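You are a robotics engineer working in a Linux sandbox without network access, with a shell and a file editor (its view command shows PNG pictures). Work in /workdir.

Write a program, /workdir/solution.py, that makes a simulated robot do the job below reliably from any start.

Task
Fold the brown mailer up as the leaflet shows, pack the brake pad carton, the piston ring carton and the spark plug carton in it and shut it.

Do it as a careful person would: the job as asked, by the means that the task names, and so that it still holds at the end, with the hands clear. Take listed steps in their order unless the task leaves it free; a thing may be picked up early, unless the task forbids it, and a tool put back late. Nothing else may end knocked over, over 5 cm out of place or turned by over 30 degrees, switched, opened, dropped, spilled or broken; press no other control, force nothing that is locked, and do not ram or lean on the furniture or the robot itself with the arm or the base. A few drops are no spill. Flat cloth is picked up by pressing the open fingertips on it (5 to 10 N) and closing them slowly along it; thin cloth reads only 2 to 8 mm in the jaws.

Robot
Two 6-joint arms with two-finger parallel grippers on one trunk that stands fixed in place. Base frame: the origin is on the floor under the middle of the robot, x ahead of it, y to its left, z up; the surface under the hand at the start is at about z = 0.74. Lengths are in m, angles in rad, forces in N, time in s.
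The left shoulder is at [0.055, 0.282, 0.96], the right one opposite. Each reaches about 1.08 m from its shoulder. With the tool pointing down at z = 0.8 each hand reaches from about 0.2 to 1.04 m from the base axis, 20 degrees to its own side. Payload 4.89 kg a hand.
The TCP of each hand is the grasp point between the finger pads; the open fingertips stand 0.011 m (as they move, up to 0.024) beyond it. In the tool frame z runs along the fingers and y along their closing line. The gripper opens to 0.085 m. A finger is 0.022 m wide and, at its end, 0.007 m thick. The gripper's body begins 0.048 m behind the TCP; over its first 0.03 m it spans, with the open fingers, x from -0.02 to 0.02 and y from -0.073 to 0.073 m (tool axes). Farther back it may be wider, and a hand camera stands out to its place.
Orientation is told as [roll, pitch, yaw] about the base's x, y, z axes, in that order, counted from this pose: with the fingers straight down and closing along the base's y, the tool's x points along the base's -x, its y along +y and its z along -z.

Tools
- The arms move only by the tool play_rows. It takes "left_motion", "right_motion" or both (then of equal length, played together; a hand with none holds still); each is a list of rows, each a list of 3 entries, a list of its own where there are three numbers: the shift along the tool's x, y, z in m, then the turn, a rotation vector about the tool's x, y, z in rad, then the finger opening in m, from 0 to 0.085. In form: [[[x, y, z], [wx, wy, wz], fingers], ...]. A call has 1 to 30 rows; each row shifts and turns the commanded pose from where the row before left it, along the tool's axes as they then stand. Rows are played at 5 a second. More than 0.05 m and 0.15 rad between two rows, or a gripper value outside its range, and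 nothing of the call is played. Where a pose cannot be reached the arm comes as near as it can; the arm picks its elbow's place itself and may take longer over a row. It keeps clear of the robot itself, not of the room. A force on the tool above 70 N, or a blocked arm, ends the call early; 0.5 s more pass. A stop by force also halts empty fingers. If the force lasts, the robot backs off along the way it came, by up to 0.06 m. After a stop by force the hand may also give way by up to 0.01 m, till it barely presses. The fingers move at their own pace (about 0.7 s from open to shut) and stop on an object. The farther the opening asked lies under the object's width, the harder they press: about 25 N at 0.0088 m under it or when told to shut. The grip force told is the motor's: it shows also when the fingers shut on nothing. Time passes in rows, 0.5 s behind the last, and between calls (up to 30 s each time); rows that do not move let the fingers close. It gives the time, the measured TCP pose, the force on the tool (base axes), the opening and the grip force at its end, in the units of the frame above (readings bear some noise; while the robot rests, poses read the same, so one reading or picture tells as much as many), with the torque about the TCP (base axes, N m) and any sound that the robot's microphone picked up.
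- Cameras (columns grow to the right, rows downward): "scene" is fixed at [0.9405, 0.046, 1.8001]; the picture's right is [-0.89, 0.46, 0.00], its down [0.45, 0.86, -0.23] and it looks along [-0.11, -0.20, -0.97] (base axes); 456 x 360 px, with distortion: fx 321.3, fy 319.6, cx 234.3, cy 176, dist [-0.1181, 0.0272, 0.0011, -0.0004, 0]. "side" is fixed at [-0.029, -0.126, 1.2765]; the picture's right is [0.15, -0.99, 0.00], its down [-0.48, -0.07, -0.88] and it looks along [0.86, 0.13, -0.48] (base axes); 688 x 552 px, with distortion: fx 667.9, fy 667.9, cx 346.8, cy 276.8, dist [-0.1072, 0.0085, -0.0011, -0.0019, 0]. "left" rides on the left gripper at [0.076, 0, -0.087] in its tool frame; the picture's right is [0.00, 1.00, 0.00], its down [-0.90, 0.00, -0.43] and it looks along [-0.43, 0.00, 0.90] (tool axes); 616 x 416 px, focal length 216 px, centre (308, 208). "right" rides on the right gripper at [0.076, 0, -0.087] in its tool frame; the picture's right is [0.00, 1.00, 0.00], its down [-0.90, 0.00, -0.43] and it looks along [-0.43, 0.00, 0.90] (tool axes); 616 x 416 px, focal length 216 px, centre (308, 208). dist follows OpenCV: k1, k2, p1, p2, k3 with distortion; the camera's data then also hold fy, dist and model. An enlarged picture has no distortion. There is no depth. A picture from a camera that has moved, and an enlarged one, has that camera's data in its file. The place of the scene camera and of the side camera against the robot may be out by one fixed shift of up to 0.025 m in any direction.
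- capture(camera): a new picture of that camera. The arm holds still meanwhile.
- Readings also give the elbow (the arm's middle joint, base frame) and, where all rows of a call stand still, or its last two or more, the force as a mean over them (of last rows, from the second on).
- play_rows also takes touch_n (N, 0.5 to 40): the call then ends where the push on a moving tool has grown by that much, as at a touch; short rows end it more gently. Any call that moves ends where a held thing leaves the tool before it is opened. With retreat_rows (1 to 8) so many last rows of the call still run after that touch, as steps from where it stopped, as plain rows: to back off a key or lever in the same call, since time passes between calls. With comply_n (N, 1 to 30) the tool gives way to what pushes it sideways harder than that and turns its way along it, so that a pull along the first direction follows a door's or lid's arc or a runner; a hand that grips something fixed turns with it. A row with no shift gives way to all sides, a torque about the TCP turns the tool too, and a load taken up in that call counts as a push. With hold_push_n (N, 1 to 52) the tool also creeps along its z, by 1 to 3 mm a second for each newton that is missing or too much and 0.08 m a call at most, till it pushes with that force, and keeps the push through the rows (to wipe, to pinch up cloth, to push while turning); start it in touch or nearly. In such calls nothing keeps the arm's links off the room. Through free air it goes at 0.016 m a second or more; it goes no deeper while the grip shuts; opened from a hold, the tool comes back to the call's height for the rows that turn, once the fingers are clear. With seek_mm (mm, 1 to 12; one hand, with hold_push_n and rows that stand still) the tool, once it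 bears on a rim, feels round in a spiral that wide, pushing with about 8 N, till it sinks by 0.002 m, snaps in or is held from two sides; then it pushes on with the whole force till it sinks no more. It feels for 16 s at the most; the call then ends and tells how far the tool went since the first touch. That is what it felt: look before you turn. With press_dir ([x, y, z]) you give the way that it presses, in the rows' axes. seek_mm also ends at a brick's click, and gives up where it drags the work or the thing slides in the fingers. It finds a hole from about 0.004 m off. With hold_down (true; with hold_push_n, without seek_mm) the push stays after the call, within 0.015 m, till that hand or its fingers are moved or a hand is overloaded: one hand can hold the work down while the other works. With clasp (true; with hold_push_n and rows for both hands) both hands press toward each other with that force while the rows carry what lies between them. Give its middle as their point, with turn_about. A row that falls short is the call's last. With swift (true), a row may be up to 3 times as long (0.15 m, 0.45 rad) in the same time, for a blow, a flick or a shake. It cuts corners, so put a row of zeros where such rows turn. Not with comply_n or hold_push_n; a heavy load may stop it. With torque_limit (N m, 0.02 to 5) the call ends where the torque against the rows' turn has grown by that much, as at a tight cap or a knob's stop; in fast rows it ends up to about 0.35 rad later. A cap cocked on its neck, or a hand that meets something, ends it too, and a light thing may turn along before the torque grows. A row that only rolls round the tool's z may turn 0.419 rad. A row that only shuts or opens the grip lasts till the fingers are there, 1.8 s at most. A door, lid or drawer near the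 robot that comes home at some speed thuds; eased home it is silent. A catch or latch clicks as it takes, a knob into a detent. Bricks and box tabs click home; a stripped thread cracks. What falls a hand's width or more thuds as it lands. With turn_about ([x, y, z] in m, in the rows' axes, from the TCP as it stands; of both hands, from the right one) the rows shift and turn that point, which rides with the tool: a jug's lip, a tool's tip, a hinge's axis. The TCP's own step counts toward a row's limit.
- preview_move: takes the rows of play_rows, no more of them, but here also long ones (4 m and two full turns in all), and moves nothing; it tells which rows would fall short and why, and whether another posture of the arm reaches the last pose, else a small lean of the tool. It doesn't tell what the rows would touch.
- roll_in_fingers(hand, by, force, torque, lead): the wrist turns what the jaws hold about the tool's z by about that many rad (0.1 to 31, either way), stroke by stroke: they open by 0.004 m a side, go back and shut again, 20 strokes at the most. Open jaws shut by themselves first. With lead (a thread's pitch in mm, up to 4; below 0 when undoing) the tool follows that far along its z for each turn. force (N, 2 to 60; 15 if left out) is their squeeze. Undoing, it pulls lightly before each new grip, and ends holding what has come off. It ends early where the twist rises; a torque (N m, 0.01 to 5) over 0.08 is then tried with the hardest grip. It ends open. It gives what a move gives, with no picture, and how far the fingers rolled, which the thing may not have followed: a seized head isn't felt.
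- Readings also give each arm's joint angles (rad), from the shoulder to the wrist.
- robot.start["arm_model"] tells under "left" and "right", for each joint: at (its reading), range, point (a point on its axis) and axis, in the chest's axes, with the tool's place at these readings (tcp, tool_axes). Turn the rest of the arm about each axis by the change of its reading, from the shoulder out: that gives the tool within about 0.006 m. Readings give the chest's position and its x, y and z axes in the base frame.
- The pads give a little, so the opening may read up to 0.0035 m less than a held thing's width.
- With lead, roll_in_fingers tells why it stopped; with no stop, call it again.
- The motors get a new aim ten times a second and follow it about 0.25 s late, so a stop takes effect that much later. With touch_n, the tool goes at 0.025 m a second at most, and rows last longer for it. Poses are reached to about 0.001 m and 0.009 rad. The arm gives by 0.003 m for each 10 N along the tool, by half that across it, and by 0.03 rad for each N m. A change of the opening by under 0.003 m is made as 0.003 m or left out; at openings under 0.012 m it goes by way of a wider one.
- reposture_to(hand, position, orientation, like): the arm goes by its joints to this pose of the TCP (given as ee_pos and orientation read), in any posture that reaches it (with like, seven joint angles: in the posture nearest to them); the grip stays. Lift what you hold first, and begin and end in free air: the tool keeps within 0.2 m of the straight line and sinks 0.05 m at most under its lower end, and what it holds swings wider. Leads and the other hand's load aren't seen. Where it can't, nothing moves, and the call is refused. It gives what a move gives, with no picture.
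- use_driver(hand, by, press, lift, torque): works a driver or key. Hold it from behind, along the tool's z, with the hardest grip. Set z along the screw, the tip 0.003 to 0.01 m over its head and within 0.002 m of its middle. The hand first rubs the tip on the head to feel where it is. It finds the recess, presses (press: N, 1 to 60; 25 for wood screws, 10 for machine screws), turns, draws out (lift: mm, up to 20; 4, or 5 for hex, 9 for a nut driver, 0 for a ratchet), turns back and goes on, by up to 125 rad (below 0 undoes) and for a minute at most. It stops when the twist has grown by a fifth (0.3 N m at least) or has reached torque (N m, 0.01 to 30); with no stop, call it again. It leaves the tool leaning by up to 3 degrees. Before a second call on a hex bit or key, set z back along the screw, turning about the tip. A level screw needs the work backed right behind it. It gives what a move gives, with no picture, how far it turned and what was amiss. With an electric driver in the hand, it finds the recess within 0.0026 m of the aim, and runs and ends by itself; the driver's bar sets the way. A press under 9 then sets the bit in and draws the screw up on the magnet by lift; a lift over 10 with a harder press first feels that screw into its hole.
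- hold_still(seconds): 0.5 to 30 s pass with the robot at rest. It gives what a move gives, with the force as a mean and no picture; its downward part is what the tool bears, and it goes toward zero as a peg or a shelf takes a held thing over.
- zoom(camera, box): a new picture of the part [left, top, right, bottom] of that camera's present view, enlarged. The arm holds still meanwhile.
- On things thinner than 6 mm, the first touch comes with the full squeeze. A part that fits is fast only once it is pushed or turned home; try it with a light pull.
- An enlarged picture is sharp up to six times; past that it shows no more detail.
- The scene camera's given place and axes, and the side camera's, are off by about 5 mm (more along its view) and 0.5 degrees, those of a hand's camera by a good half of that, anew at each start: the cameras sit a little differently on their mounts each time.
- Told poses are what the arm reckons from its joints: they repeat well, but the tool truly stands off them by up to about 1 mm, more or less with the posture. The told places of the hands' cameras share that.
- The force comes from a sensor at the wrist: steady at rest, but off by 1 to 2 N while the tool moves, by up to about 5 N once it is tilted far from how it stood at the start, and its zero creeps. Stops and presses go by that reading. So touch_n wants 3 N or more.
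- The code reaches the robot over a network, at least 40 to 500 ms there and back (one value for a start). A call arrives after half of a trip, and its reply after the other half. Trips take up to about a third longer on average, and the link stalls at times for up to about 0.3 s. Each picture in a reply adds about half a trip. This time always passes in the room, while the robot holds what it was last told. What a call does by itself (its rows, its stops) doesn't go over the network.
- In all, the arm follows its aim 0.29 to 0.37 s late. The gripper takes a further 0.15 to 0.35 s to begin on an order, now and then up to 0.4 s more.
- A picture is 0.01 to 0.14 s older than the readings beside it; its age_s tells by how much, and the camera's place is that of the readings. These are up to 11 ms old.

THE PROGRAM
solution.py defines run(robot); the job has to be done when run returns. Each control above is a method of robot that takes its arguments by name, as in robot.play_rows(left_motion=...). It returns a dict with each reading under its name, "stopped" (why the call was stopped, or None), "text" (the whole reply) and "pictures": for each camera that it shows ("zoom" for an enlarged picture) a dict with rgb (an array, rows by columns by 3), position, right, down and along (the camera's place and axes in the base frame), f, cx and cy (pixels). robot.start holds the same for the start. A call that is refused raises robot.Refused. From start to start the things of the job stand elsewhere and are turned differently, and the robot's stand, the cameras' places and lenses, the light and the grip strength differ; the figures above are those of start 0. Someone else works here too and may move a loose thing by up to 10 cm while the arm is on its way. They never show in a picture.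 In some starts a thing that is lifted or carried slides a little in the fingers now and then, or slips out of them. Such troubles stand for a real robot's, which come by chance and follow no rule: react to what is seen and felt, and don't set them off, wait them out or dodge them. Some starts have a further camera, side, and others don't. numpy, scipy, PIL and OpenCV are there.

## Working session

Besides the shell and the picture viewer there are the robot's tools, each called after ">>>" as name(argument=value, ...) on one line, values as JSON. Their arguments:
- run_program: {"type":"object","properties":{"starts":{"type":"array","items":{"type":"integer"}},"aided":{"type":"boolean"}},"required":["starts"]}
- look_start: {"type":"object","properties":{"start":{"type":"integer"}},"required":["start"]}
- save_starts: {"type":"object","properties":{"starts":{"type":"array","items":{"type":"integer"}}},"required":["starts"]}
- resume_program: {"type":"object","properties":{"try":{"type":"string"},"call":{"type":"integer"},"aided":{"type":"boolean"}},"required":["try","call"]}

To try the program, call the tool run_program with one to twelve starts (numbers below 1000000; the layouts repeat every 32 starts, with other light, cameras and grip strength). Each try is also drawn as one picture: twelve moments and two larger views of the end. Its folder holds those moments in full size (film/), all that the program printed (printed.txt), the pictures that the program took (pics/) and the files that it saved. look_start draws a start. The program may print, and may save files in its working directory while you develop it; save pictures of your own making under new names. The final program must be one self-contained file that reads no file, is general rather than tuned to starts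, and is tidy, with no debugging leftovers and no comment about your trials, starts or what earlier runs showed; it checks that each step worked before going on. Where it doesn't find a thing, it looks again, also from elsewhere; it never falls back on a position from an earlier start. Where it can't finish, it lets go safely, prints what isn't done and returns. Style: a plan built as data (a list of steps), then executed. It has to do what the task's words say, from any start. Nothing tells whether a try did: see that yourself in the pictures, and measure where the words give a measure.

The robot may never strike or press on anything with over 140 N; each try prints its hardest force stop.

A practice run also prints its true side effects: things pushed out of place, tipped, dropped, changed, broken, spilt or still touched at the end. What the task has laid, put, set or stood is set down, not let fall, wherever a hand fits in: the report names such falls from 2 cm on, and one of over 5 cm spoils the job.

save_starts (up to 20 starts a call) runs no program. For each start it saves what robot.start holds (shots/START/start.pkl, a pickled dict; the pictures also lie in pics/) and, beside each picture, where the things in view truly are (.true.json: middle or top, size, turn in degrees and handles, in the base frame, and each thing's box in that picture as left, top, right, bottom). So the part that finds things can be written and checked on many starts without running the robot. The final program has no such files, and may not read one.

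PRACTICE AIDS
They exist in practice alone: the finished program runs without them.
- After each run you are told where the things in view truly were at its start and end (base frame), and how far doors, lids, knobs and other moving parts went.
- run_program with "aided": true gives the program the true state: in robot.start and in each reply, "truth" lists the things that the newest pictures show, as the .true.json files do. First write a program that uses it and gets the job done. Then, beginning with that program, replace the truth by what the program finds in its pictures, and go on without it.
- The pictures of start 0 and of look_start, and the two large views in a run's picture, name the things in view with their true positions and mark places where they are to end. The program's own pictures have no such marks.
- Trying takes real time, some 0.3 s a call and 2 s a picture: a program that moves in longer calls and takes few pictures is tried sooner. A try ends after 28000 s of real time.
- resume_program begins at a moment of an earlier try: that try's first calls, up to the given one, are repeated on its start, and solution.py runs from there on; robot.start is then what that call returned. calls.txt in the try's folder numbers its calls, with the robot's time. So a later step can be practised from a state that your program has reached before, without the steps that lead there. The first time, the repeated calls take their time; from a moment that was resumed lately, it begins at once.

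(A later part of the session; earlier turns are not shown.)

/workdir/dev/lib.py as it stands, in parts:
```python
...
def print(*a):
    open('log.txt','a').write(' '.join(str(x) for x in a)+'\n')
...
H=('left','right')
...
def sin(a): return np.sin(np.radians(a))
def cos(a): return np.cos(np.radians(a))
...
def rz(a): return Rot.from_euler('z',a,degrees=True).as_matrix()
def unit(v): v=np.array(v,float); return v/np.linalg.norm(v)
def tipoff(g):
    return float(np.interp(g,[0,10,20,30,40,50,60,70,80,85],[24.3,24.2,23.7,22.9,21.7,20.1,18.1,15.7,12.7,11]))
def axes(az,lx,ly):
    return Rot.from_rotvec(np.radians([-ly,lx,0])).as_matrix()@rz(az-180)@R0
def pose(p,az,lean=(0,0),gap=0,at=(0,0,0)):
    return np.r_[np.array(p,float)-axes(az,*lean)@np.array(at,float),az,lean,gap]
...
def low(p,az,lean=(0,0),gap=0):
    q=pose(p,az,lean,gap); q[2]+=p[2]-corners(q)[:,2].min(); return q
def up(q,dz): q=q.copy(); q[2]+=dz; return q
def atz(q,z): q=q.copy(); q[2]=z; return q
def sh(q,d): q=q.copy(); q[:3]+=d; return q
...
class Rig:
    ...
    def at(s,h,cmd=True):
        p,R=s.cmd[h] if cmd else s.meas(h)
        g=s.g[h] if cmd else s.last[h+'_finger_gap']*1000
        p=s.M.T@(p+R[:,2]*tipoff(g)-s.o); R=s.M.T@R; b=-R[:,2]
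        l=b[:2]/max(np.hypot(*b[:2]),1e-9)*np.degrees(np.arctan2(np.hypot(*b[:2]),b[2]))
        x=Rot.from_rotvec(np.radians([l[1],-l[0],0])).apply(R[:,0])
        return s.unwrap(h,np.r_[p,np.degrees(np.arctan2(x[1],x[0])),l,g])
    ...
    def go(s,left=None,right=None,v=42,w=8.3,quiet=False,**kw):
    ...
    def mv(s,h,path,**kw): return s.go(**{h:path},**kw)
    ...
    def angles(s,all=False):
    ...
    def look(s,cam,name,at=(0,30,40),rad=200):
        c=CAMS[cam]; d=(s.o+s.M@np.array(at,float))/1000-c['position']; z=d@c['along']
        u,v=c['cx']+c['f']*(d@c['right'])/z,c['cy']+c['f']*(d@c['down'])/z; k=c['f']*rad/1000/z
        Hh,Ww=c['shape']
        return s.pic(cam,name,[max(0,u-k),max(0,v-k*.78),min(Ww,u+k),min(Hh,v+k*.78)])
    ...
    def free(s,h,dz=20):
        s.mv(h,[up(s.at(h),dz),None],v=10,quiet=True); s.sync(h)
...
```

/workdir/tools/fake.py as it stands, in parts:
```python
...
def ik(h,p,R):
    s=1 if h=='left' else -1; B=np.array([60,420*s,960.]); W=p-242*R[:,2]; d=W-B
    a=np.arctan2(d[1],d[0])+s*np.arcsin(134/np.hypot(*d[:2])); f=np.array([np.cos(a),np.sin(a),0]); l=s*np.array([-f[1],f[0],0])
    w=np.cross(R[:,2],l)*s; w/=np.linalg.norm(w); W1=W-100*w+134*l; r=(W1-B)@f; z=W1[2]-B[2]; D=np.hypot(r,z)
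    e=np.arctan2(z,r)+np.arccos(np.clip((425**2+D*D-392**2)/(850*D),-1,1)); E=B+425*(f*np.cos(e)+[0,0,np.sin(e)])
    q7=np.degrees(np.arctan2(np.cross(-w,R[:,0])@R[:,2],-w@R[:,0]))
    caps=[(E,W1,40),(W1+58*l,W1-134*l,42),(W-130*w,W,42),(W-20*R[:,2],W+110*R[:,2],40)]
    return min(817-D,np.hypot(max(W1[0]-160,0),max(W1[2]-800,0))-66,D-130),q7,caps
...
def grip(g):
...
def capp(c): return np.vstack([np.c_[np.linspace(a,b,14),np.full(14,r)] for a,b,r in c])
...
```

```bash
cd /workdir && cat dev/s1.py dev/e6.py && cat tools/mk.py tools/last.sh && cat tools/fake.py
```

```text
def drag(g,U,V,yaw):
    o=g.M.T@(np.array([(U+V)*.7071,(V-U)*.7071,740])-g.o); d=wrap(yaw-45-g.yaw)
    def P(s,t,z): return pose(rz(d*t)@[s*180,0,z]+o*t,-90)
    g.go(left=[P(-1,0,30),P(-1,0,5)],right=[P(1,0,30),P(1,0,5)])
    g.go(left=[None]*5,right=[None]*5,hold_push_n=8)
    z=g.at('left')[2]
    g.go(left=P(-1,1.25,z),right=P(1,1.25,z),v=10,hold_push_n=8)
    g.go(left=[P(-1,1.25,30),None],right=[P(1,1.25,30),None],v=15); g.sync(*H); print('want',o); g.frame_truth()
def back_wall(g,edge):
    def Hd(y,z): return pose([0,y,z],-90,(0,-38 if y<-50 else -58),85,[11,0,0])
    def W(a,t=None):
        t=np.clip((a-22)/30,0,1) if t is None else t; r=np.interp(a,[50,95],[125,85])
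        return pose([-107+42*t,59+r*cos(a),r*sin(a)],*att(rot('x',t*a)@rot('z',-25*t)@axes(180,-55-45*t,0)),0,[-11,0,0])
    y=edge-28
    g.go(left=[sh(W(22),[-40,0,30]),sh(W(22),[-36,0,0])],right=[Hd(y,50),Hd(y,6)])
    g.go(right=[Hd(y,-11),None],v=3)
    g.go(left=W(22),v=15)
    g.go(right=[Hd(y,-1),Hd(y,25),Hd(-18,25),Hd(-18,5)],v=[2,15,40,6])
    g.hold('right',22)
    g.go(left=[W(a) for a in (27,32,37)]+[None],v=15)
    g.go(left=[W(a) for a in (42,47,52)]+[None],v=15)
    g.look('side','b',(0,50,50),260)
    g.go(left=[W(a) for a in (60,70,80,90)]+[None],v=15)
    g.go(left=[W(a) for a in (100,110,120,130,138,143)]+[None],v=15)
    g.look('side','d',(0,50,50),260)
    g.go(left=[W(a) for a in (125,110,95,80,65)]+[sh(W(65),[-100,0,20])],v=25)
    g.free('right')
def front_wall(g):
    X=55
    def W(y,z,lean=45): return pose([X,y,z],-90,(0,-lean),0,[-11,0,0])
    hold=low([-42,15,5],-90,(0,0),70)
    g.go(left=[pose([-170,-20,110],-135,(-20,0),70),up(hold,70),hold],right=[sh(g.at('right'),[30,-120,10]),W(-125,-8),W(-100,-8)])
    g.hold('left',25)
    def fl(a): return W(-59-43*cos(a)-1.5*sin(a),1.5+43*sin(a)-1.5*cos(a))
    g.go(right=[fl(x) for x in (0,15,30,45)]+[None,None],v=8)
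    g.go(right=[fl(x) for x in (60,75,90,105,120,130,143)]+[None,None],v=12)
    g.go(right=[fl(x) for x in (120,100,80,60)]+[W(-110,90,30)],v=25)
    g.look('side','f',(0,0,50),200)
def ears(g,s,aB=73,aF=72,top=152):
    h='right' if s>0 else 'left'
    def E(f,th,al,d=40,w=22,off=13):
        u=np.array([0,f*cos(al),sin(al)]); e=np.array([s,0,0.]); n=np.array([0,-f*sin(al),cos(al)])
        return np.array([95*s,59*f,1.5])+u*w+(e*cos(th)+n*sin(th))*d-(n*cos(th)-e*sin(th))*off
    az=0 if s>0 else 180
    B=lambda th:pose(E(1,th,aB),az,(30*s,-12),0)
    F=lambda th:pose(E(-1,th,aF),az,(10*s,-10),0)
    g.mv(h,[pose([190*s,-40,90],az,(30*s,-12),0),sh(B(-15),[45*s,0,25]),B(-15)])
    g.mv(h,[B(t) for t in range(0,91,15)]+[None])
    g.mv(h,[B(t) for t in (105,120,135,top)]+[None])
    g.look('side','g'+h,(50*s,0,50),170)
    g.mv(h,[B(t) for t in (135,110,85)]+[up(B(70),50),up(F(-25),60),F(-25)])
    g.mv(h,[F(t) for t in (0,15,30,45,60,75,90,105,120,135,top)]+[None])
    g.mv(h,[F(t) for t in (135,115)]+[up(F(100),50)])
    g.look('side','h'+h,(50*s,0,50),170)
def run(robot):
    g=Rig(robot); g.frame_truth(); g.wait(.5); g.sync(*H)
    back_wall(g,200-(g.o[0]+g.o[1])*.7071); g.frame_truth()
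    if g.ang('back wall')>30: front_wall(g); g.frame_truth(); ears(g,1)
import sys,pickle
st=sys.argv[1]
d=pickle.load(open(f'/workdir/shots/{st}/start.pkl','rb'))
C={k:{**{a:(b.tolist() if hasattr(b,'tolist') else b) for a,b in p.items() if a!='rgb'},'shape':p['rgb'].shape[:2]} for k,p in d['pictures'].items() if k in('scene','side')}
open('/workdir/solution.py','w').write(open('/workdir/dev/lib.py').read()+f'\nCAMS={C!r}\n'+''.join(open(f'/workdir/dev/{n}.py').read() for n in sys.argv[2:]))
#!/bin/bash
# usage: last.sh cols width names...
cd /workdir; d=$(ls -d runs/* | tail -1); cat $d/log.txt | cut -c1-260
c=$1; w=$2; shift; shift; f=""
if [ $# -eq 0 ]; then f=$(ls -tr $d/*.png | grep -v film.png); else for n in "$@"; do f="$f $(ls $d/$n.png)"; done; fi
[ -n "$c" ] && python3 tools/montage.py tmp/m.png $c $w $f; date
"""dry run of solution.py: reach, joint 7, hand-hand clearance, wall clearance.  usage: fake.py START [U V yaw]"""
import sys,os,pickle,numpy as np,copy
sys.path[:0]=['/workdir/tools','/workdir']
from truth import truth
from scipy.spatial.transform import Rotation as Rot
from scipy.spatial import cKDTree
R0=np.diag([-1.,1,-1])
def tipoff(g): return float(np.interp(g,[0,10,20,30,40,50,60,70,80,85],[24.3,24.2,23.7,22.9,21.7,20.1,18.1,15.7,12.7,11]))
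def ik(h,p,R):
    s=1 if h=='left' else -1; B=np.array([60,420*s,960.]); W=p-242*R[:,2]; d=W-B
    a=np.arctan2(d[1],d[0])+s*np.arcsin(134/np.hypot(*d[:2])); f=np.array([np.cos(a),np.sin(a),0]); l=s*np.array([-f[1],f[0],0])
    w=np.cross(R[:,2],l)*s; w/=np.linalg.norm(w); W1=W-100*w+134*l; r=(W1-B)@f; z=W1[2]-B[2]; D=np.hypot(r,z)
    e=np.arctan2(z,r)+np.arccos(np.clip((425**2+D*D-392**2)/(850*D),-1,1)); E=B+425*(f*np.cos(e)+[0,0,np.sin(e)])
    q7=np.degrees(np.arctan2(np.cross(-w,R[:,0])@R[:,2],-w@R[:,0]))
    caps=[(E,W1,40),(W1+58*l,W1-134*l,42),(W-130*w,W,42),(W-20*R[:,2],W+110*R[:,2],40)]
    return min(817-D,np.hypot(max(W1[0]-160,0),max(W1[2]-800,0))-66,D-130),q7,caps
def box(x,y,h,d=6):
    g=np.stack(np.meshgrid(*[np.linspace(a,b,max(2,int(abs(b-a)/d)+1)) for a,b in(x,y,h)]),-1).reshape(-1,3); return g
_G={}
def grip(g):
    g=round(g/5)*5
    if g not in _G:
        o=24.3-tipoff(g); P=[]
        for s in(-1,1):
            P+=[box((-11,11),(s*g/2,s*(g/2+6.5)),(0,37),4),box((-7,7),(s*g/2,s*(g/2+12.5)),(6,42),4),box((-13,13),(s*g/2,s*(g/2+31)),(43,55))]
            a=np.array([g/2+25,50]); b=np.array([np.interp(g,[0,40,85],[55,60,60]),np.interp(g,[0,40,85],[86,93,96])])
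            for t in np.linspace(0,1,9):
                c=a+(b-a)*t; P.append(box((-16,16),(s*(c[0]-6),s*(c[0]+6)),(c[1]-6,c[1]+6)))
                c=np.array([g/2+7,45])*(1-t)+t*np.array([13,100-o]); P.append(box((-19,19),(s*(c[0]-5),s*(c[0]+5)),(c[1]-4,c[1]+4)))
        P+=[box((-15,15),(-35,35),(72-o,125-o)),box((63,96),(-12,12),(106-o,138-o)),box((-53,-33),(-15,15),(106-o,143-o)),box((37,63),(-5,5),(130-o,148-o))]
        t=np.linspace(0,6.28,30); P+=[np.c_[37.5*np.cos(t),37.5*np.sin(t),t*0+z-o] for z in range(124,170,6)]
        P=np.vstack(P); P[:,2]=tipoff(g)-P[:,2]; _G[g]=P
    return _G[g]
def capp(c): return np.vstack([np.c_[np.linspace(a,b,14),np.full(14,r)] for a,b,r in c])
class Fake:
    class Refused(Exception): pass
    def __init__(s,st,pose=None):
        s.start=pickle.load(open(f'/workdir/shots/{st}/start.pkl','rb')); s.T=truth(st); s.start['truth']=copy.deepcopy(list(s.T.values())); s.pose=pose
        if pose and os.environ.get('ATPOSE'): s.reply0(); s.start['truth']=list(s.T.values())
        s.P={h:[np.array(s.start[h+'_ee_pos'])*1000,Rot.from_euler('xyz',s.start[h+'_orientation']).as_matrix()@R0,85] for h in('left','right')}; s.t=0; s.n=0
    def reply0(s):
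        if s.pose: U,V,y=s.pose; s.T['brown mailer'].update(centre=[(U+V)*.0007071,(V-U)*.0007071,.741],yaw=y-45)
    def reply(s,stop=None):
        s.reply0(); r=dict(s.start); r.update(text='time',stopped=stop,time=s.t,truth=list(s.T.values()))
        for h,(p,R,g) in s.P.items(): r[h+'_ee_pos']=list(p/1000); r[h+'_orientation']=list(Rot.from_matrix(R@R0).as_euler('xyz')); r[h+'_finger_gap']=g/1000
        return r
    def play_rows(s,left_motion=None,right_motion=None,**kw):
        M={h:m for h,m in(('left',left_motion),('right',right_motion)) if m}; s.n+=1; worst=[999,0,999,0,999]; stop=None
        for i in range(len(next(iter(M.values())))):
            s.t+=.2; C={}; G={}
            for h in s.P:
                p,R,g=s.P[h]
                if h in M:
                    d,w,g=M[h][i]; assert np.linalg.norm(d)<=.05 and np.linalg.norm(w)<=.15 or kw.get('swift'),(d,w)
                    p=p+R@np.array(d)*1000; R=R@Rot.from_rotvec(w).as_matrix(); g*=1000; s.P[h]=[p,R,g]
                m,q7,c=ik(h,p,R); C[h]=capp(c); G[h]=p+grip(g)@R.T
                if h in M:
                    worst[0]=min(worst[0],m); worst[1]=max(worst[1],abs(q7)); worst[3]=max(worst[3],(C[h]@[.7071,.7071,0,1]).max(),(G[h]@[.7071,.7071,0]).max())
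                    worst[4]=min(worst[4],G[h][(grip(g)[:,2]<tipoff(g)-15)&(G[h]@[.7071,.7071,0]>(s.pose[1]-95 if s.pose else 0)),2].min(initial=999)-740)
                    if 'touch_n' in kw and G[h][:,2].min()<740.3: stop='touch'
            d=cKDTree(G['left']).query(G['right'])[0].min()
            for a,b in(('left','right'),('right','left')): d=min(d,(cKDTree(G[a]).query(C[b][:,:3])[0]-C[b][:,3]).min())
            d=min(d,(np.linalg.norm(C['left'][:,None,:3]-C['right'][None,:,:3],axis=2)-C['left'][:,None,3]-C['right'][None,:,3]).min()); worst[2]=min(worst[2],d)
            if stop: break
        s.t+=.8; f=sys._getframe(1); names=[]
        while f: names.append(f.f_code.co_name+':'+str(f.f_lineno)); f=f.f_back
        name=[n for n in names if n.split(':')[0] not in('go','mv','hold','free','<module>')][0]
        bad=worst[0]<25 or worst[1]>165 or worst[2]<30 or worst[3]>(s.pose[1]+480 if s.pose else 800) or worst[4]<5
        if bad or os.environ.get('ALL'): print(f'#{s.n} t{s.t:.0f} {name} reach {worst[0]:.0f} q7 {worst[1]:.0f} hands {worst[2]:.0f} V {worst[3]:.0f} table {worst[4]:.0f}')
        return s.reply(stop)
    def capture(s,camera): s.n+=1; r=s.reply(); r['pictures']={camera:s.start['pictures'].get(camera,s.start['pictures']['left'])}; return r
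    def zoom(s,camera,box): return s.capture(camera)
    def hold_still(s,seconds): s.n+=1; return s.reply()
if __name__=='__main__':
    import solution; os.chdir('/workdir/tmp'); open('log.txt','w')
    f=Fake(int(sys.argv[1]),[float(a) for a in sys.argv[2:5]]); solution.run(f); print('calls',f.n,'time',round(f.t))
```

View /workdir/start0/pics/000_side.png

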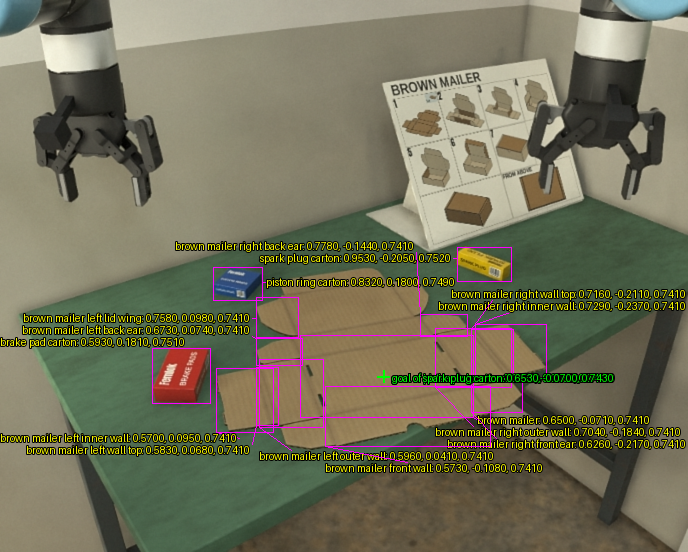

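```bash
cd /workdir && ls tmp runs tools; cat start0/pics/000_side.true.json 2>/dev/null | head -50; ls shots/4 shots/4/pics; cat runs/023_start4/log.txt | cut -c1-220
```

```text
runs:
003_start0
004_start0
005_start13
006_start13
007_start13
008_start13
009_start13
010_start13
011_start13
012_start13
013_start13
014_start0
015_start4
016_start4
017_start4
018_start4
019_start4
020_start4
021_start4
022_start4
023_start4

tmp:
a.pkl
a.png
b.pkl
b.png
c.pkl
c.png
d.pkl
d.png
e.pkl
e.png
f.pkl
f.png
gright.pkl
gright.png
hright.pkl
hright.png
log.txt
m.png
t.py

tools:
fake.py
last.sh
mk.py
montage.py
rect.py
tables.py
tables2.py
truth.py
shots/4:
pics
start.pkl

shots/4/pics:
000_left.json
000_left.png
000_left.true.json
000_right.json
000_right.png
000_right.true.json
000_scene.json
000_scene.png
000_scene.true.json
000_side.json
000_side.png
000_side.true.json
frame 587.0 -197.0 -46.0
#1 t10 L -193,-23,25.9 F -0,0,0 g0 R 167,-15,26.7 F -0,-0,-0 g0 | @(0,0,2) 0
#2 t14 L -149,175,38.3 F -1,1,2 g0 R 0,-95,12.7 F 2,-4,1 g85 | 
#3 t17 R 0,-95,-3.1 F 1,-4,4 g85 | F=-3 @(-1,-8,29) 0 tilt22
#4 t18 L -113,175,38.3 F -1,1,2 g0 | @(-1,-8,29) 0 tilt21
#5 t22 R 0,-12,17.3 F 2,-4,8 g85 ERR0,0,3 | F=2 B=10 Lid=5 LW=11 @(1,-5,8) -1 tilt6
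#6 t24 R 1,-12,11.6 F 1,-4,20 g86 | B=15 Lid=8 LW=20 @(2,-6,1) -1
   >> ['the left forearm leant on something, up to 30 N', 'stopped in row 7 (left hand): the arm was blocked (hand on something outside); the commanded pose is now the measured one']
#7 t26 L -97,166,59.6 F -2,3,2 g0 | B=24 LW=16 @(2,-6,3) -1 tilt1
   >> ['the left forearm leant on something, up to 60 N', 'stopped in row 2 (left hand): the arm was blocked (forearm on something outside); the commanded pose is now the measured one']
#8 t28 L -96,164,73.1 F -2,1,0 g0 | @(2,-6,6) -1 tilt4
  pic b 
#10 t33 L -64,71,88.8 F -2,3,3 g0 | B=69 Lid=6 LW=10 @(4,-23,3) 4 tilt1
   >> ['the left forearm leant on something, up to 22 N']
#11 t36 L -63,-1,60.7 F -1,2,5 g0 | F=-1 B=128 Lid=4 @(3,-23,2) 6
  pic d 
   >> ['the left forearm leant on something, up to 7 N']
#13 t41 L -163,115,115.8 F -2,1,2 g0 | B=63 Lid=1 @(3,-22,2) 6
frame 573.0 -214.0 -40.0
#15 t48 L -42,15,5.3 F -1,-0,1 g71 R 55,-107,-14.9 F 2,-4,2 g0 | @(0,3,2) 0 tilt1
#16 t51 L -41,15,2.9 F -3,1,24 g73 | F=2 @(0,3,1) 0
#17 t54 R 54,-98,24.0 F 2,-7,-3 g0 | F=42 @(0,4,1) 0
#18 t57 R 54,-33,24.9 F 2,-6,6 g0 ERR-1,0,4 | F=134 @(0,4,1) 1
   >> ['stopped in row 4 (right hand): the held thing left the tool; the commanded pose is now the measured one']
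#19 t58 R 55,-78,35.2 F 0,-4,2 g0 | F=70
  pic f 
frame 576.0 -211.0 -39.0
#21 t64 R 137,90,24.2 F 18,7,12 g0 ERR7,3,8 | B=50 RBE=-4 @(-8,-5,1) -2
#22 t67 R 108,27,35.7 F -0,-1,3 g0 | B=81 RBE=76 @(-8,-6,1) -3
#23 t69 R 65,36,33.0 F -1,-2,3 g0 | B=61 Lid=-1 RBE=142 @(-8,-5,1) -3
  pic gright 
   >> ['stopped in row 11 (right hand): the force on the tool passed its limit at 70 N (the readings are from after the stop); the commanded pose is']
#25 t72 R 126,-95,33.6 F -0,-3,5 g0 | F=67 B=59
#26 t76 R 66,-38,31.9 F 0,-0,2 g0 | RFE=137 RBE=75 @(-15,2,1) 1
#27 t78 R 102,-28,85.4 F -0,-1,1 g0 | RFE=71
  pic hright 
```

```bash
cd /workdir && cat runs/022_start4/log.txt | cut -c1-200; cat runs/018_start4/calls.txt | cut -c1-150 | head; python3 -c "
import json
for t in json.load(open('shots/4/pics/000_scene.true.json')): print(t)
" | cut -c1-330
```

```text
frame 587.0 -197.0 -46.0
#1 t10 L -193,-23,25.9 F -0,0,0 g0 R 167,-15,26.7 F -0,-0,-0 g0 | @(0,0,2) 0
#2 t14 L -151,175,38.3 F -1,1,2 g0 R 0,-95,13.3 F 2,-4,1 g85 | 
#3 t17 R 1,-95,-2.7 F 1,-4,4 g85 | F=-3 @(0,-7,29) 0 tilt21
#4 t18 L -115,175,38.5 F -1,1,2 g0 | 
  pic a 
#6 t23 R 1,-12,17.3 F 2,-4,9 g85 ERR1,0,3 | F=1 B=9 Lid=5 LW=10 @(2,-6,8) -1 tilt6
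#7 t25 R 1,-12,11.6 F 2,-4,20 g86 | B=15 Lid=8 LW=18 @(2,-6,1) -1
  pic b 
#9 t28 L -116,147,79.4 F -2,3,1 g0 | B=32 LW=32
#10 t30 L -116,70,115.5 F -2,3,1 g0 | B=71 LW=39
  pic c 
#12 t34 L -102,-12,94.1 F -3,2,4 g0 | B=106 LW=71
#13 t35 L -100,-24,84.6 F -3,2,3 g0 | B=112 LW=76
  pic d 
#15 t39 L -177,121,99.1 F -1,1,2 g0 | B=55 Lid=1 LW=39
frame 584.0 -203.0 -47.0
#17 t46 L -42,15,6.2 F -1,0,0 g71 R 54,-108,-15.8 F 2,-5,2 g0 | @(-0,1,2) 0
#18 t48 L -41,15,2.8 F -4,-1,25 g73 | @(-0,1,1) 0
#19 t51 R 53,-99,23.5 F 4,-7,-3 g0 | F=43
#20 t54 R 54,-35,25.0 F 3,-7,7 g0 ERR-1,-1,4 | F=135 @(1,2,1) 0
  pic e 
#22 t57 R 53,-120,85.1 F 1,-3,1 g0 | F=72
  pic f 
1 2.9 s play_rows
2 4.8 s play_rows
3 7.5 s play_rows
4 9.1 s play_rows
5 13.1 s play_rows
6 15.3 s play_rows
7 16.9 s play_rows
8 17.2 s zoom
9 20.8 s play_rows
10 23.1 s play_rows
time_s
things
```

```bash
cd /workdir
cat tools/truth.py tools/montage.py; sed -n 1,40p tools/tables.py; ls pics | head
```

```text
import json,glob
def truth(s):
    T={}
    for f in glob.glob(f'/workdir/shots/{s}/pics/*.true.json'):
        for t in json.load(open(f))['things']: T[t['name']]=t
    return T
import sys,cv2,numpy as np
def montage(files,out,cols=3,w=None):
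    ims=[cv2.imread(f) if isinstance(f,str) else f for f in files]
    ims=[i for i in ims if i is not None]
    if w: ims=[cv2.resize(i,(w,int(i.shape[0]*w/i.shape[1])),interpolation=cv2.INTER_AREA if w<i.shape[1] else cv2.INTER_CUBIC) for i in ims]
    W=max(i.shape[1] for i in ims);H=max(i.shape[0] for i in ims)
    rows=(len(ims)+cols-1)//cols
    M=np.zeros((rows*H,cols*W,3),np.uint8)
    for k,i in enumerate(ims):
        M[k//cols*H:k//cols*H+i.shape[0],k%cols*W:k%cols*W+i.shape[1]]=i
    cv2.imwrite(out,M)
if __name__=='__main__':
    montage(sys.argv[4:],sys.argv[1],int(sys.argv[2]),int(sys.argv[3]) or None)
import sys;sys.path[:0]=['tools']
import numpy as np,cv2,pickle,json,glob
from montage import montage
def proj(p,P):
    d=P-p['position'];z=d@p['along'];z=np.where(z>1e-3,z,np.nan);x=d@p['right']/z;y=d@p['down']/z
    if p.get('dist') is not None:
        k1,k2,p1,p2,k3=p['dist'];r=x*x+y*y;r=np.where(r<1.5,r,np.nan);f=1+k1*r+k2*r*r+k3*r**3
        x,y=x*f+2*p1*x*y+p2*(r+2*x*x),y*f+p1*(r+2*y*y)+2*p2*x*y
    return p['cx']+p['f']*x-.5,p['cy']+p.get('fy',p['f'])*y-.5
if __name__=='__main__':
  ims=[]
  for s in range(32):
    d=pickle.load(open(f'shots/{s}/start.pkl','rb'));p=d['pictures']['scene']
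    Y,X=np.meshgrid(np.arange(.6,-.9,-.004),np.arange(1.7,.2,-.004))
    u,v=proj(p,np.dstack([X,Y,X*0+.74]))
    im=cv2.remap(p['rgb'][:,:,::-1].copy(),np.nan_to_num(u,nan=-9).astype('f'),np.nan_to_num(v,nan=-9).astype('f'),cv2.INTER_LINEAR)
    f=im.astype(float);m=((f[...,1]>1.15*f[...,2])&(f[...,1]>1.05*f[...,0])).astype('u1')
    m=cv2.morphologyEx(m,cv2.MORPH_OPEN,np.ones((2,2)))
    n,l,st,_=cv2.connectedComponentsWithStats(m);k=1+np.argmax(st[1:,4]);P=np.c_[X[l==k],Y[l==k]].astype('f')
    r=cv2.minAreaRect(P*1000);print(s,np.round(r[0]),np.round(r[1]),round(r[2]),p['rgb'].shape[:2],round(p['f']),np.round(p['position'],2),p.get('model'),d['pictures']['left']['rgb'].shape[:2],d['pictures']['left']['f'],d['pictures']['left'].get('dist'))
    for x in np.arange(.2,1.7,.2): cv2.line(im,(0,int((1.7-x)/.004)),(8,int((1.7-x)/.004)),(255,255,255))
    cv2.drawMarker(im,(150,250),(255,255,0));cv2.putText(im,str(s),(10,20),0,.7,(0,255,255),2);ims.append(im)
  montage(ims,'tmp/m.png',8,240)
```

```bash
cd /workdir && cat > dev/card.py <<'E'
def _panels():
    def sym(pts): return pts+[(-x,y) for x,y in pts[::-1]]
    P={'floor':(None,(0,0),(1,0),sym([(98.3,-59),(98.3,59)])),
       'F':('floor',(0,-59),(-1,0),sym([(95,-59),(95,-113)])),
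       'B':('floor',(0,59),(1,0),sym([(95,59),(95,112)])),
       'Lid':('B',(0,112),(1,0),sym([(87,112),(87,226.4)])),
       'T':('Lid',(0,226.4),(1,0),sym([(81.5,226.4),(81.5,255),(75.6,269.1),(61.5,275)]))}
    for s,n in((-1,'L'),(1,'R')):
        m=lambda pts,f=1:[(s*x,f*y) for x,y in pts]
        ear=[(95,62.5),(146,63),(150,67),(150,95),(124,109.5),(95,111.5)]
        P[n+'FE']=('F',(95*s,0),(0,-s),m(ear,-1)); P[n+'BE']=('B',(95*s,0),(0,-s),m(ear))
        P[n+'O']=('floor',(98.3*s,0),(0,-s),m([(98.3,-61),(151.3,-61),(151.3,61),(98.3,61)]))
        P[n+'T']=(n+'O',(151.3*s,0),(0,-s),m([(151.3,-57),(158.1,-57),(158.1,57),(151.3,57)]))
        P[n+'I']=(n+'T',(158.1*s,0),(0,-s),m([(158.1,-57),(210,-54),(210,54),(158.1,57)]))
        P[n+'W']=('Lid',(87*s,0),(0,-s),m([(87,114),(100,118),(112,130),(122,146),(131,163),(131,205.5),(87,221)]))
    return P
PANELS=_panels()
def folded(A):
    F={None:(np.eye(3),np.array([0,0,1.5]))}; out={}
    for n,(par,h,ax,poly) in PANELS.items():
        R,t=F[par]; Q=Rot.from_rotvec(np.radians(A.get(n,0))*np.r_[ax,0]).as_matrix(); h=np.r_[h,0]
        F[n]=(R@Q,t+R@(h-Q@h)); out[n]=np.c_[np.array(poly),np.zeros(len(poly))]@F[n][0].T+F[n][1]
    return out,F
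E
cat > tools/design.py <<'E'
import sys; sys.path[:0]=['/workdir/tools']
import builtins
exec(open('/workdir/dev/lib.py').read()); exec(open('/workdir/dev/card.py').read()); print=builtins.print
import fake
def gpts(q):
    G=fake.grip(q[6]).copy(); G[:,2]-=tipoff(round(q[6]/5)*5); return q[:3]+G@axes(*q[3:6]).T,-G[:,2]
def pdist(P,n,F):
    R,t=F[n]; L=(P-t)@R; poly=np.array(PANELS[n][3]); c=poly.mean(0); d=np.full(len(P),-1e9)
    for a,b in zip(poly,np.roll(poly,-1,0)):
        e=unit([b[1]-a[1],a[0]-b[0]]); e*=np.sign(e@(a-c)); d=np.maximum(d,(L[:,:2]-a)@e)
    return np.hypot(np.maximum(d,0),L[:,2])-1.5
def clear(q,A,lim=8):
    P,h=gpts(q); _,F=folded(A); o=[]
    for n in PANELS:
        d=pdist(P,n,F)
        for m in(h<12,h>=12):
            i=np.argmin(np.where(m,d,1e9))
            if d[i]<lim: o.append(f'{n}:{d[i]:.0f}@h{h[i]:.0f}')
    return ' '.join(o)+f' zmin {P[:,2].min():.0f}'
def arm(h,q,U=550,V=276,yaw=-45):
    o=np.array([(U+V)*.7071,(V-U)*.7071,740]); M=rz(yaw); R=M@axes(*q[3:6]); p=o+M@q[:3]-R[:,2]*tipoff(q[6])
    m,q7,c=fake.ik(h,p,R); C=fake.capp(c)
    return f'reach {m:.0f} q7 {q7:.0f} Vmax {(C@[.7071,.7071,0,1]).max()-V:.0f} low {(C[:,2]-C[:,3]).min()-740:.0f}'
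def hands(ql,qr,U=550,V=276,yaw=-45):
    from scipy.spatial import cKDTree
    o=np.array([(U+V)*.7071,(V-U)*.7071,740]); M=rz(yaw); G={};C={}
    for h,q in zip(H,(ql,qr)):
        R=M@axes(*q[3:6]); p=o+M@q[:3]-R[:,2]*tipoff(q[6]); C[h]=fake.capp(fake.ik(h,p,R)[2]); G[h]=p+fake.grip(q[6])@R.T
    d=cKDTree(G['left']).query(G['right'])[0].min()
    for a,b in(H,H[::-1]): d=min(d,(cKDTree(G[a]).query(C[b][:,:3])[0]-C[b][:,3]).min())
    return min(d,(np.linalg.norm(C['left'][:,None,:3]-C['right'][None,:,:3],axis=2)-C['left'][:,None,3]-C['right'][None,:,3]).min())
E
sed -i "s|if 'touch_n' in kw and|worst[4]=min(worst[4],(C[h][:,2]-C[h][:,3]).min()-775)\n                    if 'touch_n' in kw and|" tools/fake.py
cat > tmp/t.py <<'E'
exec(open('/workdir/tools/design.py').read())
K=np.array([ # a, X, r, az, lx, ly
[22,-107,125,180,-55,0],[45,-107,120,165,-55,8],[65,-100,110,135,-55,22],[85,-75,100,105,-52,18],[110,-60,90,90,-42,5],[140,-60,85,90,-30,0]])
def W(a):
    X,r,az,lx,ly=[np.interp(a,K[:,0],K[:,i]) for i in range(1,6)]
    return pose([X,59+r*cos(a),r*sin(a)],az,(lx,ly),0,[-11,0,0])
Hd=pose([0,-18,3],-90,(0,-58),85,[11,0,0])
for a in range(22,145,10):
    q=W(a); n=np.array([0,sin(a),-cos(a)]); R=axes(*q[3:6])
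    print(a,'b.n %.2f x.n %.2f y.n %.2f'%(-R[:,2]@n,R[:,0]@n,R[:,1]@n),arm('left',q),'hands %.0f'%hands(q,Hd),clear(q,{'B':a+1,'LW':15}),'|',clear(Hd,{'B':min(a,134),'Lid':max(4,a-134),'LW':15}))
E
python3 tmp/t.py
```

```text
22 b.n -0.53 x.n 0.76 y.n 0.37 reach 228 q7 18 Vmax 354 low 47 hands 183 LW:2@h8 LW:-1@h21 zmin 20 | floor:-0@h-0 floor:7@h12 zmin -20
32 b.n -0.46 x.n 0.74 y.n 0.49 reach 232 q7 23 Vmax 355 low 67 hands 176 LW:2@h8 LW:-1@h25 zmin 38 | floor:-0@h-0 floor:7@h12 zmin -20
42 b.n -0.35 x.n 0.72 y.n 0.59 reach 236 q7 29 Vmax 355 low 82 hands 169 LW:2@h10 LW:0@h25 zmin 52 | floor:-0@h-0 floor:7@h12 zmin -20
52 b.n -0.19 x.n 0.76 y.n 0.62 reach 243 q7 40 Vmax 360 low 92 hands 159 LW:2@h-0 LW:3@h41 zmin 61 | floor:-0@h-0 floor:7@h12 zmin -20
62 b.n 0.01 x.n 0.81 y.n 0.58 reach 252 q7 53 Vmax 366 low 93 hands 146 LW:2@h-0 LW:5@h12 zmin 65 | floor:-0@h-0 floor:7@h12 zmin -20
72 b.n 0.12 x.n 0.87 y.n 0.48 reach 260 q7 66 Vmax 358 low 100 hands 130 Lid:3@h-0 LW:-0@h-0 LW:4@h12 zmin 78 | floor:-0@h-0 floor:7@h12 zmin -20
82 b.n 0.19 x.n 0.92 y.n 0.35 reach 266 q7 80 Vmax 343 low 109 hands 112 Lid:-1@h-0 Lid:3@h12 LW:-0@h4 LW:2@h12 zmin 85 | floor:-0@h-0 floor:7@h12 zmin -20
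92 b.n 0.24 x.n 0.92 y.n 0.30 reach 270 q7 88 Vmax 320 low 126 hands 97 Lid:-1@h-0 Lid:1@h12 LW:2@h10 LW:2@h16 zmin 85 | floor:-0@h-0 floor:7@h12 zmin -20
102 b.n 0.28 x.n 0.92 y.n 0.28 reach 274 q7 94 Vmax 293 low 144 hands 82 Lid:-1@h4 Lid:2@h12 LW:6@h10 LW:5@h21 zmin 82 | floor:-0@h-0 floor:7@h12 zmin -20
112 b.n 0.35 x.n 0.90 y.n 0.27 reach 276 q7 98 Vmax 268 low 157 hands 67 Lid:-1@h4 Lid:2@h12 LW:6@h41 zmin 77 | floor:-0@h-0 floor:7@h12 zmin -20
122 b.n 0.46 x.n 0.82 y.n 0.33 reach 280 q7 98 Vmax 252 low 158 hands 54 Lid:-1@h4 Lid:3@h12 zmin 70 | floor:-0@h-0 floor:7@h12 zmin -20
132 b.n 0.58 x.n 0.73 y.n 0.37 reach 283 q7 97 Vmax 237 low 155 hands 41 Lid:-1@h4 Lid:4@h12 zmin 60 | floor:-0@h-0 floor:7@h12 zmin -20
142 b.n 0.68 x.n 0.62 y.n 0.39 reach 284 q7 96 Vmax 225 low 148 hands 27 Lid:-1@h-0 Lid:5@h12 zmin 49 | floor:-0@h-0 floor:7@h12 Lid:-1@h99 T:-1@h99 zmin -20
```

```bash
cd /workdir && cat > dev/s2.py <<'E'
def table(rows):
    K=np.array(rows,float)
    return lambda a:[np.interp(a,K[:,0],K[:,i]) for i in range(1,K.shape[1])]
def Wlid(a):
    X,r,az,lx,ly=table([[22,-107,125,180,-55,0],[45,-107,120,165,-55,8],[65,-100,110,135,-55,22],[85,-75,100,105,-52,18],[110,-60,90,90,-45,5],[140,-60,85,90,-38,0]])(a)
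    return pose([X,59+r*cos(a),r*sin(a)],az,(lx,ly),0,[-11,0,0])
def back_wall(g,edge):
    def Hd(y,z): return pose([0,y,z],-90,(0,-38 if y<-50 else -58),85,[11,0,0])
    W=Wlid; y=edge-28
    g.go(left=[sh(W(22),[-40,0,30]),sh(W(22),[-36,0,0])],right=[Hd(y,50),Hd(y,6)])
    g.go(right=[Hd(y,-11),None],v=3)
    g.go(left=W(22),v=15)
    g.go(right=[Hd(y,-1),Hd(y,25),Hd(-18,25),Hd(-18,5)],v=[2,15,40,6])
    g.hold('right',22)
    g.go(left=[W(a) for a in (33,45,55,65,75,85)]+[None],v=15)
    g.go(left=[W(a) for a in (97,110,120,130,139)]+[None],v=15)
    g.go(left=[W(a) for a in (125,110,97,85,75,65)]+[sh(W(60),[-80,0,20])],v=25)
    g.free('right')
def front_wall(g):
    X=55
    def W(y,z,lean=45): return pose([X,y,z],-90,(0,-lean),0,[-11,0,0])
    hold=low([-42,5,5],-90,(0,0),70)
    g.go(left=[pose([-230,40,110],180,(-20,0),70),pose([-170,-20,110],-135,(-10,0),70),up(hold,70),hold],right=[sh(g.at('right'),[30,-120,10]),W(-130,-8),W(-100,-8)])
    g.hold('left',25)
    def fl(a): return W(-59-43*cos(a)-1.5*sin(a),1.5+43*sin(a)-1.5*cos(a))
    g.go(right=[fl(x) for x in (0,15,30,45)]+[None,None],v=8)
    g.go(right=[fl(x) for x in (60,75,90,105,120,130,143)]+[None,None],v=12)
    g.go(right=[fl(x) for x in (120,100,80,60)]+[W(-110,90,30)],v=25)
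def Wear(s,f,th,al,back=0):
    d,w,off=40,24,12+back
    u=np.array([0,f*cos(al),sin(al)]); e=np.array([s,0,0.]); n=np.array([0,-f*sin(al),cos(al)])
    p=np.array([95*s,59*f,1.5])+u*w+(e*cos(th)+n*sin(th))*d-(n*cos(th)-e*sin(th))*off
    lx,ly=table([[0,28,10],[60,30,-10],[100,25,-22],[150,12,-22]])(th) if f>0 else (10,(al-90)*.6)
    return pose(p,90-90*s,(lx*s,ly),0)
def ears(g,s,aB=72,aF=72,top=155):
    h=H[s>0]
    B=lambda th,b=0:Wear(s,1,th,aB,b); F=lambda th,b=0:Wear(s,-1,th,aF,b)
    g.mv(h,[atz(g.at(h),95),pose([190*s,-40,95],90-90*s,(20*s,0),0),sh(B(0,16),[45*s,0,25]),B(0,16)])
    g.mv(h,[B(t) for t in (0,15,30,45,60,75,90,105,120,135,top)]+[None])
    g.mv(h,[B(t) for t in (135,110,85)]+[up(B(70),50),up(F(0,16),65),F(0,16)])
    g.mv(h,[F(t) for t in (0,15,30,45,60,75,90,105,120,135,top)]+[None])
    g.mv(h,[F(t) for t in (135,115)]+[up(F(100),55)])
def Gfront(al,z=0,gap=0,X=55):
    return pose([X,-59-14*cos(al),1.5+14*sin(al)+z],0,(0,al-90),gap)
def grip_front(g):
    g.go(right=[Gfront(72,75,45),Gfront(72,0,45)])
    g.go(right=[Gfront(72)])
    g.free('left')
def Wside(s,x,z,lean,gap,y=0):
    return pose([s*x,y,z],-90,(s*lean,0),gap,[0,s*gap/2,0])
def flap(s,a,y=0): return Wside(s,98.3+96*cos(a)+8*sin(a),1.5+96*sin(a)-8*cos(a),50,0,y)
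ROLL=[(106,97,50,55),(92,97,46,55),(76,91,42,55),(64,76,38,55),(57,58,34,54),(59,42,22,45),(64,30,10,37),(74,20,0,27),(84,16,0,17)]
def side_wall(g,s):
    h=H[s>0]
    g.mv(h,[flap(s,a) for a in (40,52,64,76,88)]+[None],v=20)
    for i,k in enumerate(ROLL):
        g.mv(h,[Wside(s,*k),None],v=10)
        if i in(2,4,6): g.look('side',f'r{s}_{i}',(70*s,0,50),130)
    g.mv(h,[pose([95*s,0,15],-90,(0,0),0)]+[None]*3,v=10)
    g.look('side',f'r{s}_e',(70*s,0,50),130); print(g.angles(True))
E
cat > tmp/t.py <<'E'
exec(open('/workdir/tools/design.py').read()); exec(open('/workdir/dev/s2.py').read())
for s in(1,-1):
  n='LR'[s>0]; hold=low([-42,5,5],-90,(0,0),70) if s>0 else Gfront(72)
  for f in(1,-1):
    for th,b in[(0,16),(0,0),(45,0),(90,0),(120,0),(155,0)]:
        q=Wear(s,f,th,72,b); A={'B':72,'F':72,'LW':25,n+'FB'[f>0]+'E':th}
        if f<0: A[n+'BE']=74
        print(s,f,th,arm(H[s>0],q),'hands %.0f'%hands(*[q,hold][::-s]),clear(q,A))
s=-1
for a in(10,20,40,64,88):
    q=flap(s,a); print(a,q,arm('left',q),'hands %.0f'%hands(q,Gfront(90)),clear(q,{'B':72,'F':90,'LW':25,'LBE':90,'LFE':90,'LO':a}))
for k in ROLL:
    q=Wside(s,*k); ph=max(0,np.degrees(np.arctan2(95-k[0],k[1]-56))); print(k,round(ph),arm('left',q),'hands %.0f'%hands(q,Gfront(90)),clear(q,{'B':72,'F':90,'LW':25,'LBE':90,'LFE':90,'LO':90,'LT':ph/2,'LI':ph/2},5))
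E
python3 tmp/t.py
```

```text
1 1 0 reach 97 q7 -138 Vmax 181 low 111 hands 124 RW:6@h106 zmin 9
1 1 0 reach 108 q7 -138 Vmax 166 low 116 hands 116 RBE:-1@h6 RBE:-0@h18 RW:5@h106 zmin 14
1 1 45 reach 188 q7 -145 Vmax 75 low 126 hands 101 RBE:-1@h4 RBE:-1@h14 zmin 24
1 1 90 reach 283 q7 -147 Vmax 19 low 129 hands 73 RBE:0@h-0 RBE:5@h12 zmin 30
1 1 120 reach 330 q7 -143 Vmax 10 low 133 hands 52 RBE:0@h-0 RBE:8@h12 zmin 31
1 1 155 reach 331 q7 -137 Vmax 22 low 134 hands 29 RBE:3@h-0 zmin 28
1 -1 0 reach 309 q7 -150 Vmax -82 low 127 hands 116  zmin 13
1 -1 0 reach 320 q7 -148 Vmax -67 low 132 hands 110 RFE:-1@h6 RFE:-1@h22 zmin 18
1 -1 45 reach 342 q7 -145 Vmax -37 low 142 hands 94 RFE:-1@h8 RFE:-1@h12 zmin 27
1 -1 90 reach 341 q7 -142 Vmax -18 low 148 hands 71 RFE:-0@h-0 RFE:2@h12 zmin 34
1 -1 120 reach 328 q7 -141 Vmax -17 low 148 hands 52 RFE:-1@h4 RFE:1@h12 zmin 34
1 -1 155 reach 304 q7 -140 Vmax -29 low 144 hands 33 RFE:-1@h10 RFE:-1@h14 zmin 30
-1 1 0 reach 274 q7 18 Vmax 323 low 111 hands 208  zmin 9
-1 1 0 reach 270 q7 16 Vmax 313 low 116 hands 199 LBE:-1@h6 LBE:-0@h18 zmin 14
-1 1 45 reach 236 q7 10 Vmax 241 low 126 hands 170 LBE:-1@h4 LBE:-1@h14 zmin 24
-1 1 90 reach 233 q7 6 Vmax 176 low 129 hands 124 LBE:0@h-0 LBE:5@h12 zmin 30
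-1 1 120 reach 263 q7 4 Vmax 164 low 133 hands 92 LBE:0@h-0 LBE:8@h12 zmin 31
-1 1 155 reach 229 q7 3 Vmax 173 low 134 hands 75 LBE:3@h-0 zmin 28
-1 -1 0 reach 244 q7 -6 Vmax 101 low 127 hands 76  zmin 13
-1 -1 0 reach 252 q7 -4 Vmax 115 low 132 hands 85 LFE:-1@h6 LFE:-1@h22 zmin 18
-1 -1 45 reach 270 q7 -1 Vmax 141 low 142 hands 100 LFE:-1@h8 LFE:-1@h12 zmin 27
-1 -1 90 reach 259 q7 0 Vmax 157 low 148 hands 79 LFE:-0@h-0 LFE:2@h12 zmin 34
-1 -1 120 reach 238 q7 0 Vmax 158 low 148 hands 59 LFE:-1@h4 LFE:1@h12 zmin 34
-1 -1 155 reach 214 q7 -1 Vmax 147 low 144 hands 34 LFE:-1@h10 LFE:-1@h14 zmin 30
10 [-194.2    0.    10.3  -90.   -50.     0.     0. ] reach 106 q7 -83 Vmax 220 low 41 hands 219 LI:-1@h4 LI:-1@h16 zmin 5
20 [-191.2    0.    26.8  -90.   -50.     0.     0. ] reach 113 q7 -83 Vmax 220 low 57 hands 210 LI:-1@h4 LI:-1@h14 zmin 21
40 [-177.     0.    57.1  -90.   -50.     0.     0. ] reach 135 q7 -84 Vmax 220 low 87 hands 187 LI:-1@h10 LI:-1@h14 zmin 51
64 [-147.6    0.    84.3  -90.   -50.     0.     0. ] reach 168 q7 -84 Vmax 221 low 114 hands 153 LI:-1@h10 LI:2@h14 zmin 79
88 [-109.6    0.    97.2  -90.   -50.     0.     0. ] reach 200 q7 -85 Vmax 223 low 127 hands 114 LI:2@h-0 zmin 91
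(106, 97, 50, 55) 0 reach 181 q7 -84 Vmax 222 low 103 hands 111 LI:2@h-0 zmin 49
(92, 97, 46, 55) 4 reach 203 q7 -84 Vmax 222 low 124 hands 97 LI:-1@h4 LI:0@h12 zmin 53
(76, 91, 42, 55) 28 reach 224 q7 -84 Vmax 222 low 138 hands 83 LI:-1@h4 LI:4@h14 zmin 50
(64, 76, 38, 55) 57 reach 239 q7 -84 Vmax 222 low 138 hands 74 LI:-1@h4 zmin 38
(57, 58, 34, 54) 87 reach 250 q7 -84 Vmax 222 low 128 hands 65 LO:2@h-0 LI:-1@h-0 zmin 24
(59, 42, 22, 45) 111 reach 291 q7 -84 Vmax 222 low 135 hands 58 LFE:4@h-0 LBE:4@h-0 LO:1@h-0 LI:-1@h4 LI:4@h12 zmin 23
(64, 30, 10, 37) 130 reach 247 q7 -84 Vmax 223 low 139 hands 45 LFE:3@h-0 LBE:3@h-0 LO:-0@h-0 LO:2@h12 LT:5@h30 LI:-1@h6 LI:3@h12 zmin 23
(74, 20, 0, 27) 150 reach 206 q7 -84 Vmax 223 low 135 hands 38 LFE:3@h-0 LFE:3@h12 LBE:3@h8 LBE:4@h12 LO:0@h10 LO:0@h34 LT:0@h34 LI:-1@h8 LI:1@h12 zmin 20
(84, 16, 0, 17) 165 reach 212 q7 -84 Vmax 223 low 132 hands 44 LFE:3@h-0 LFE:3@h12 LBE:3@h8 LBE:3@h12 LO:0@h10 LO:0@h38 LT:0@h38 LI:-0@h10 LI:-1@h16 zmin 16
```

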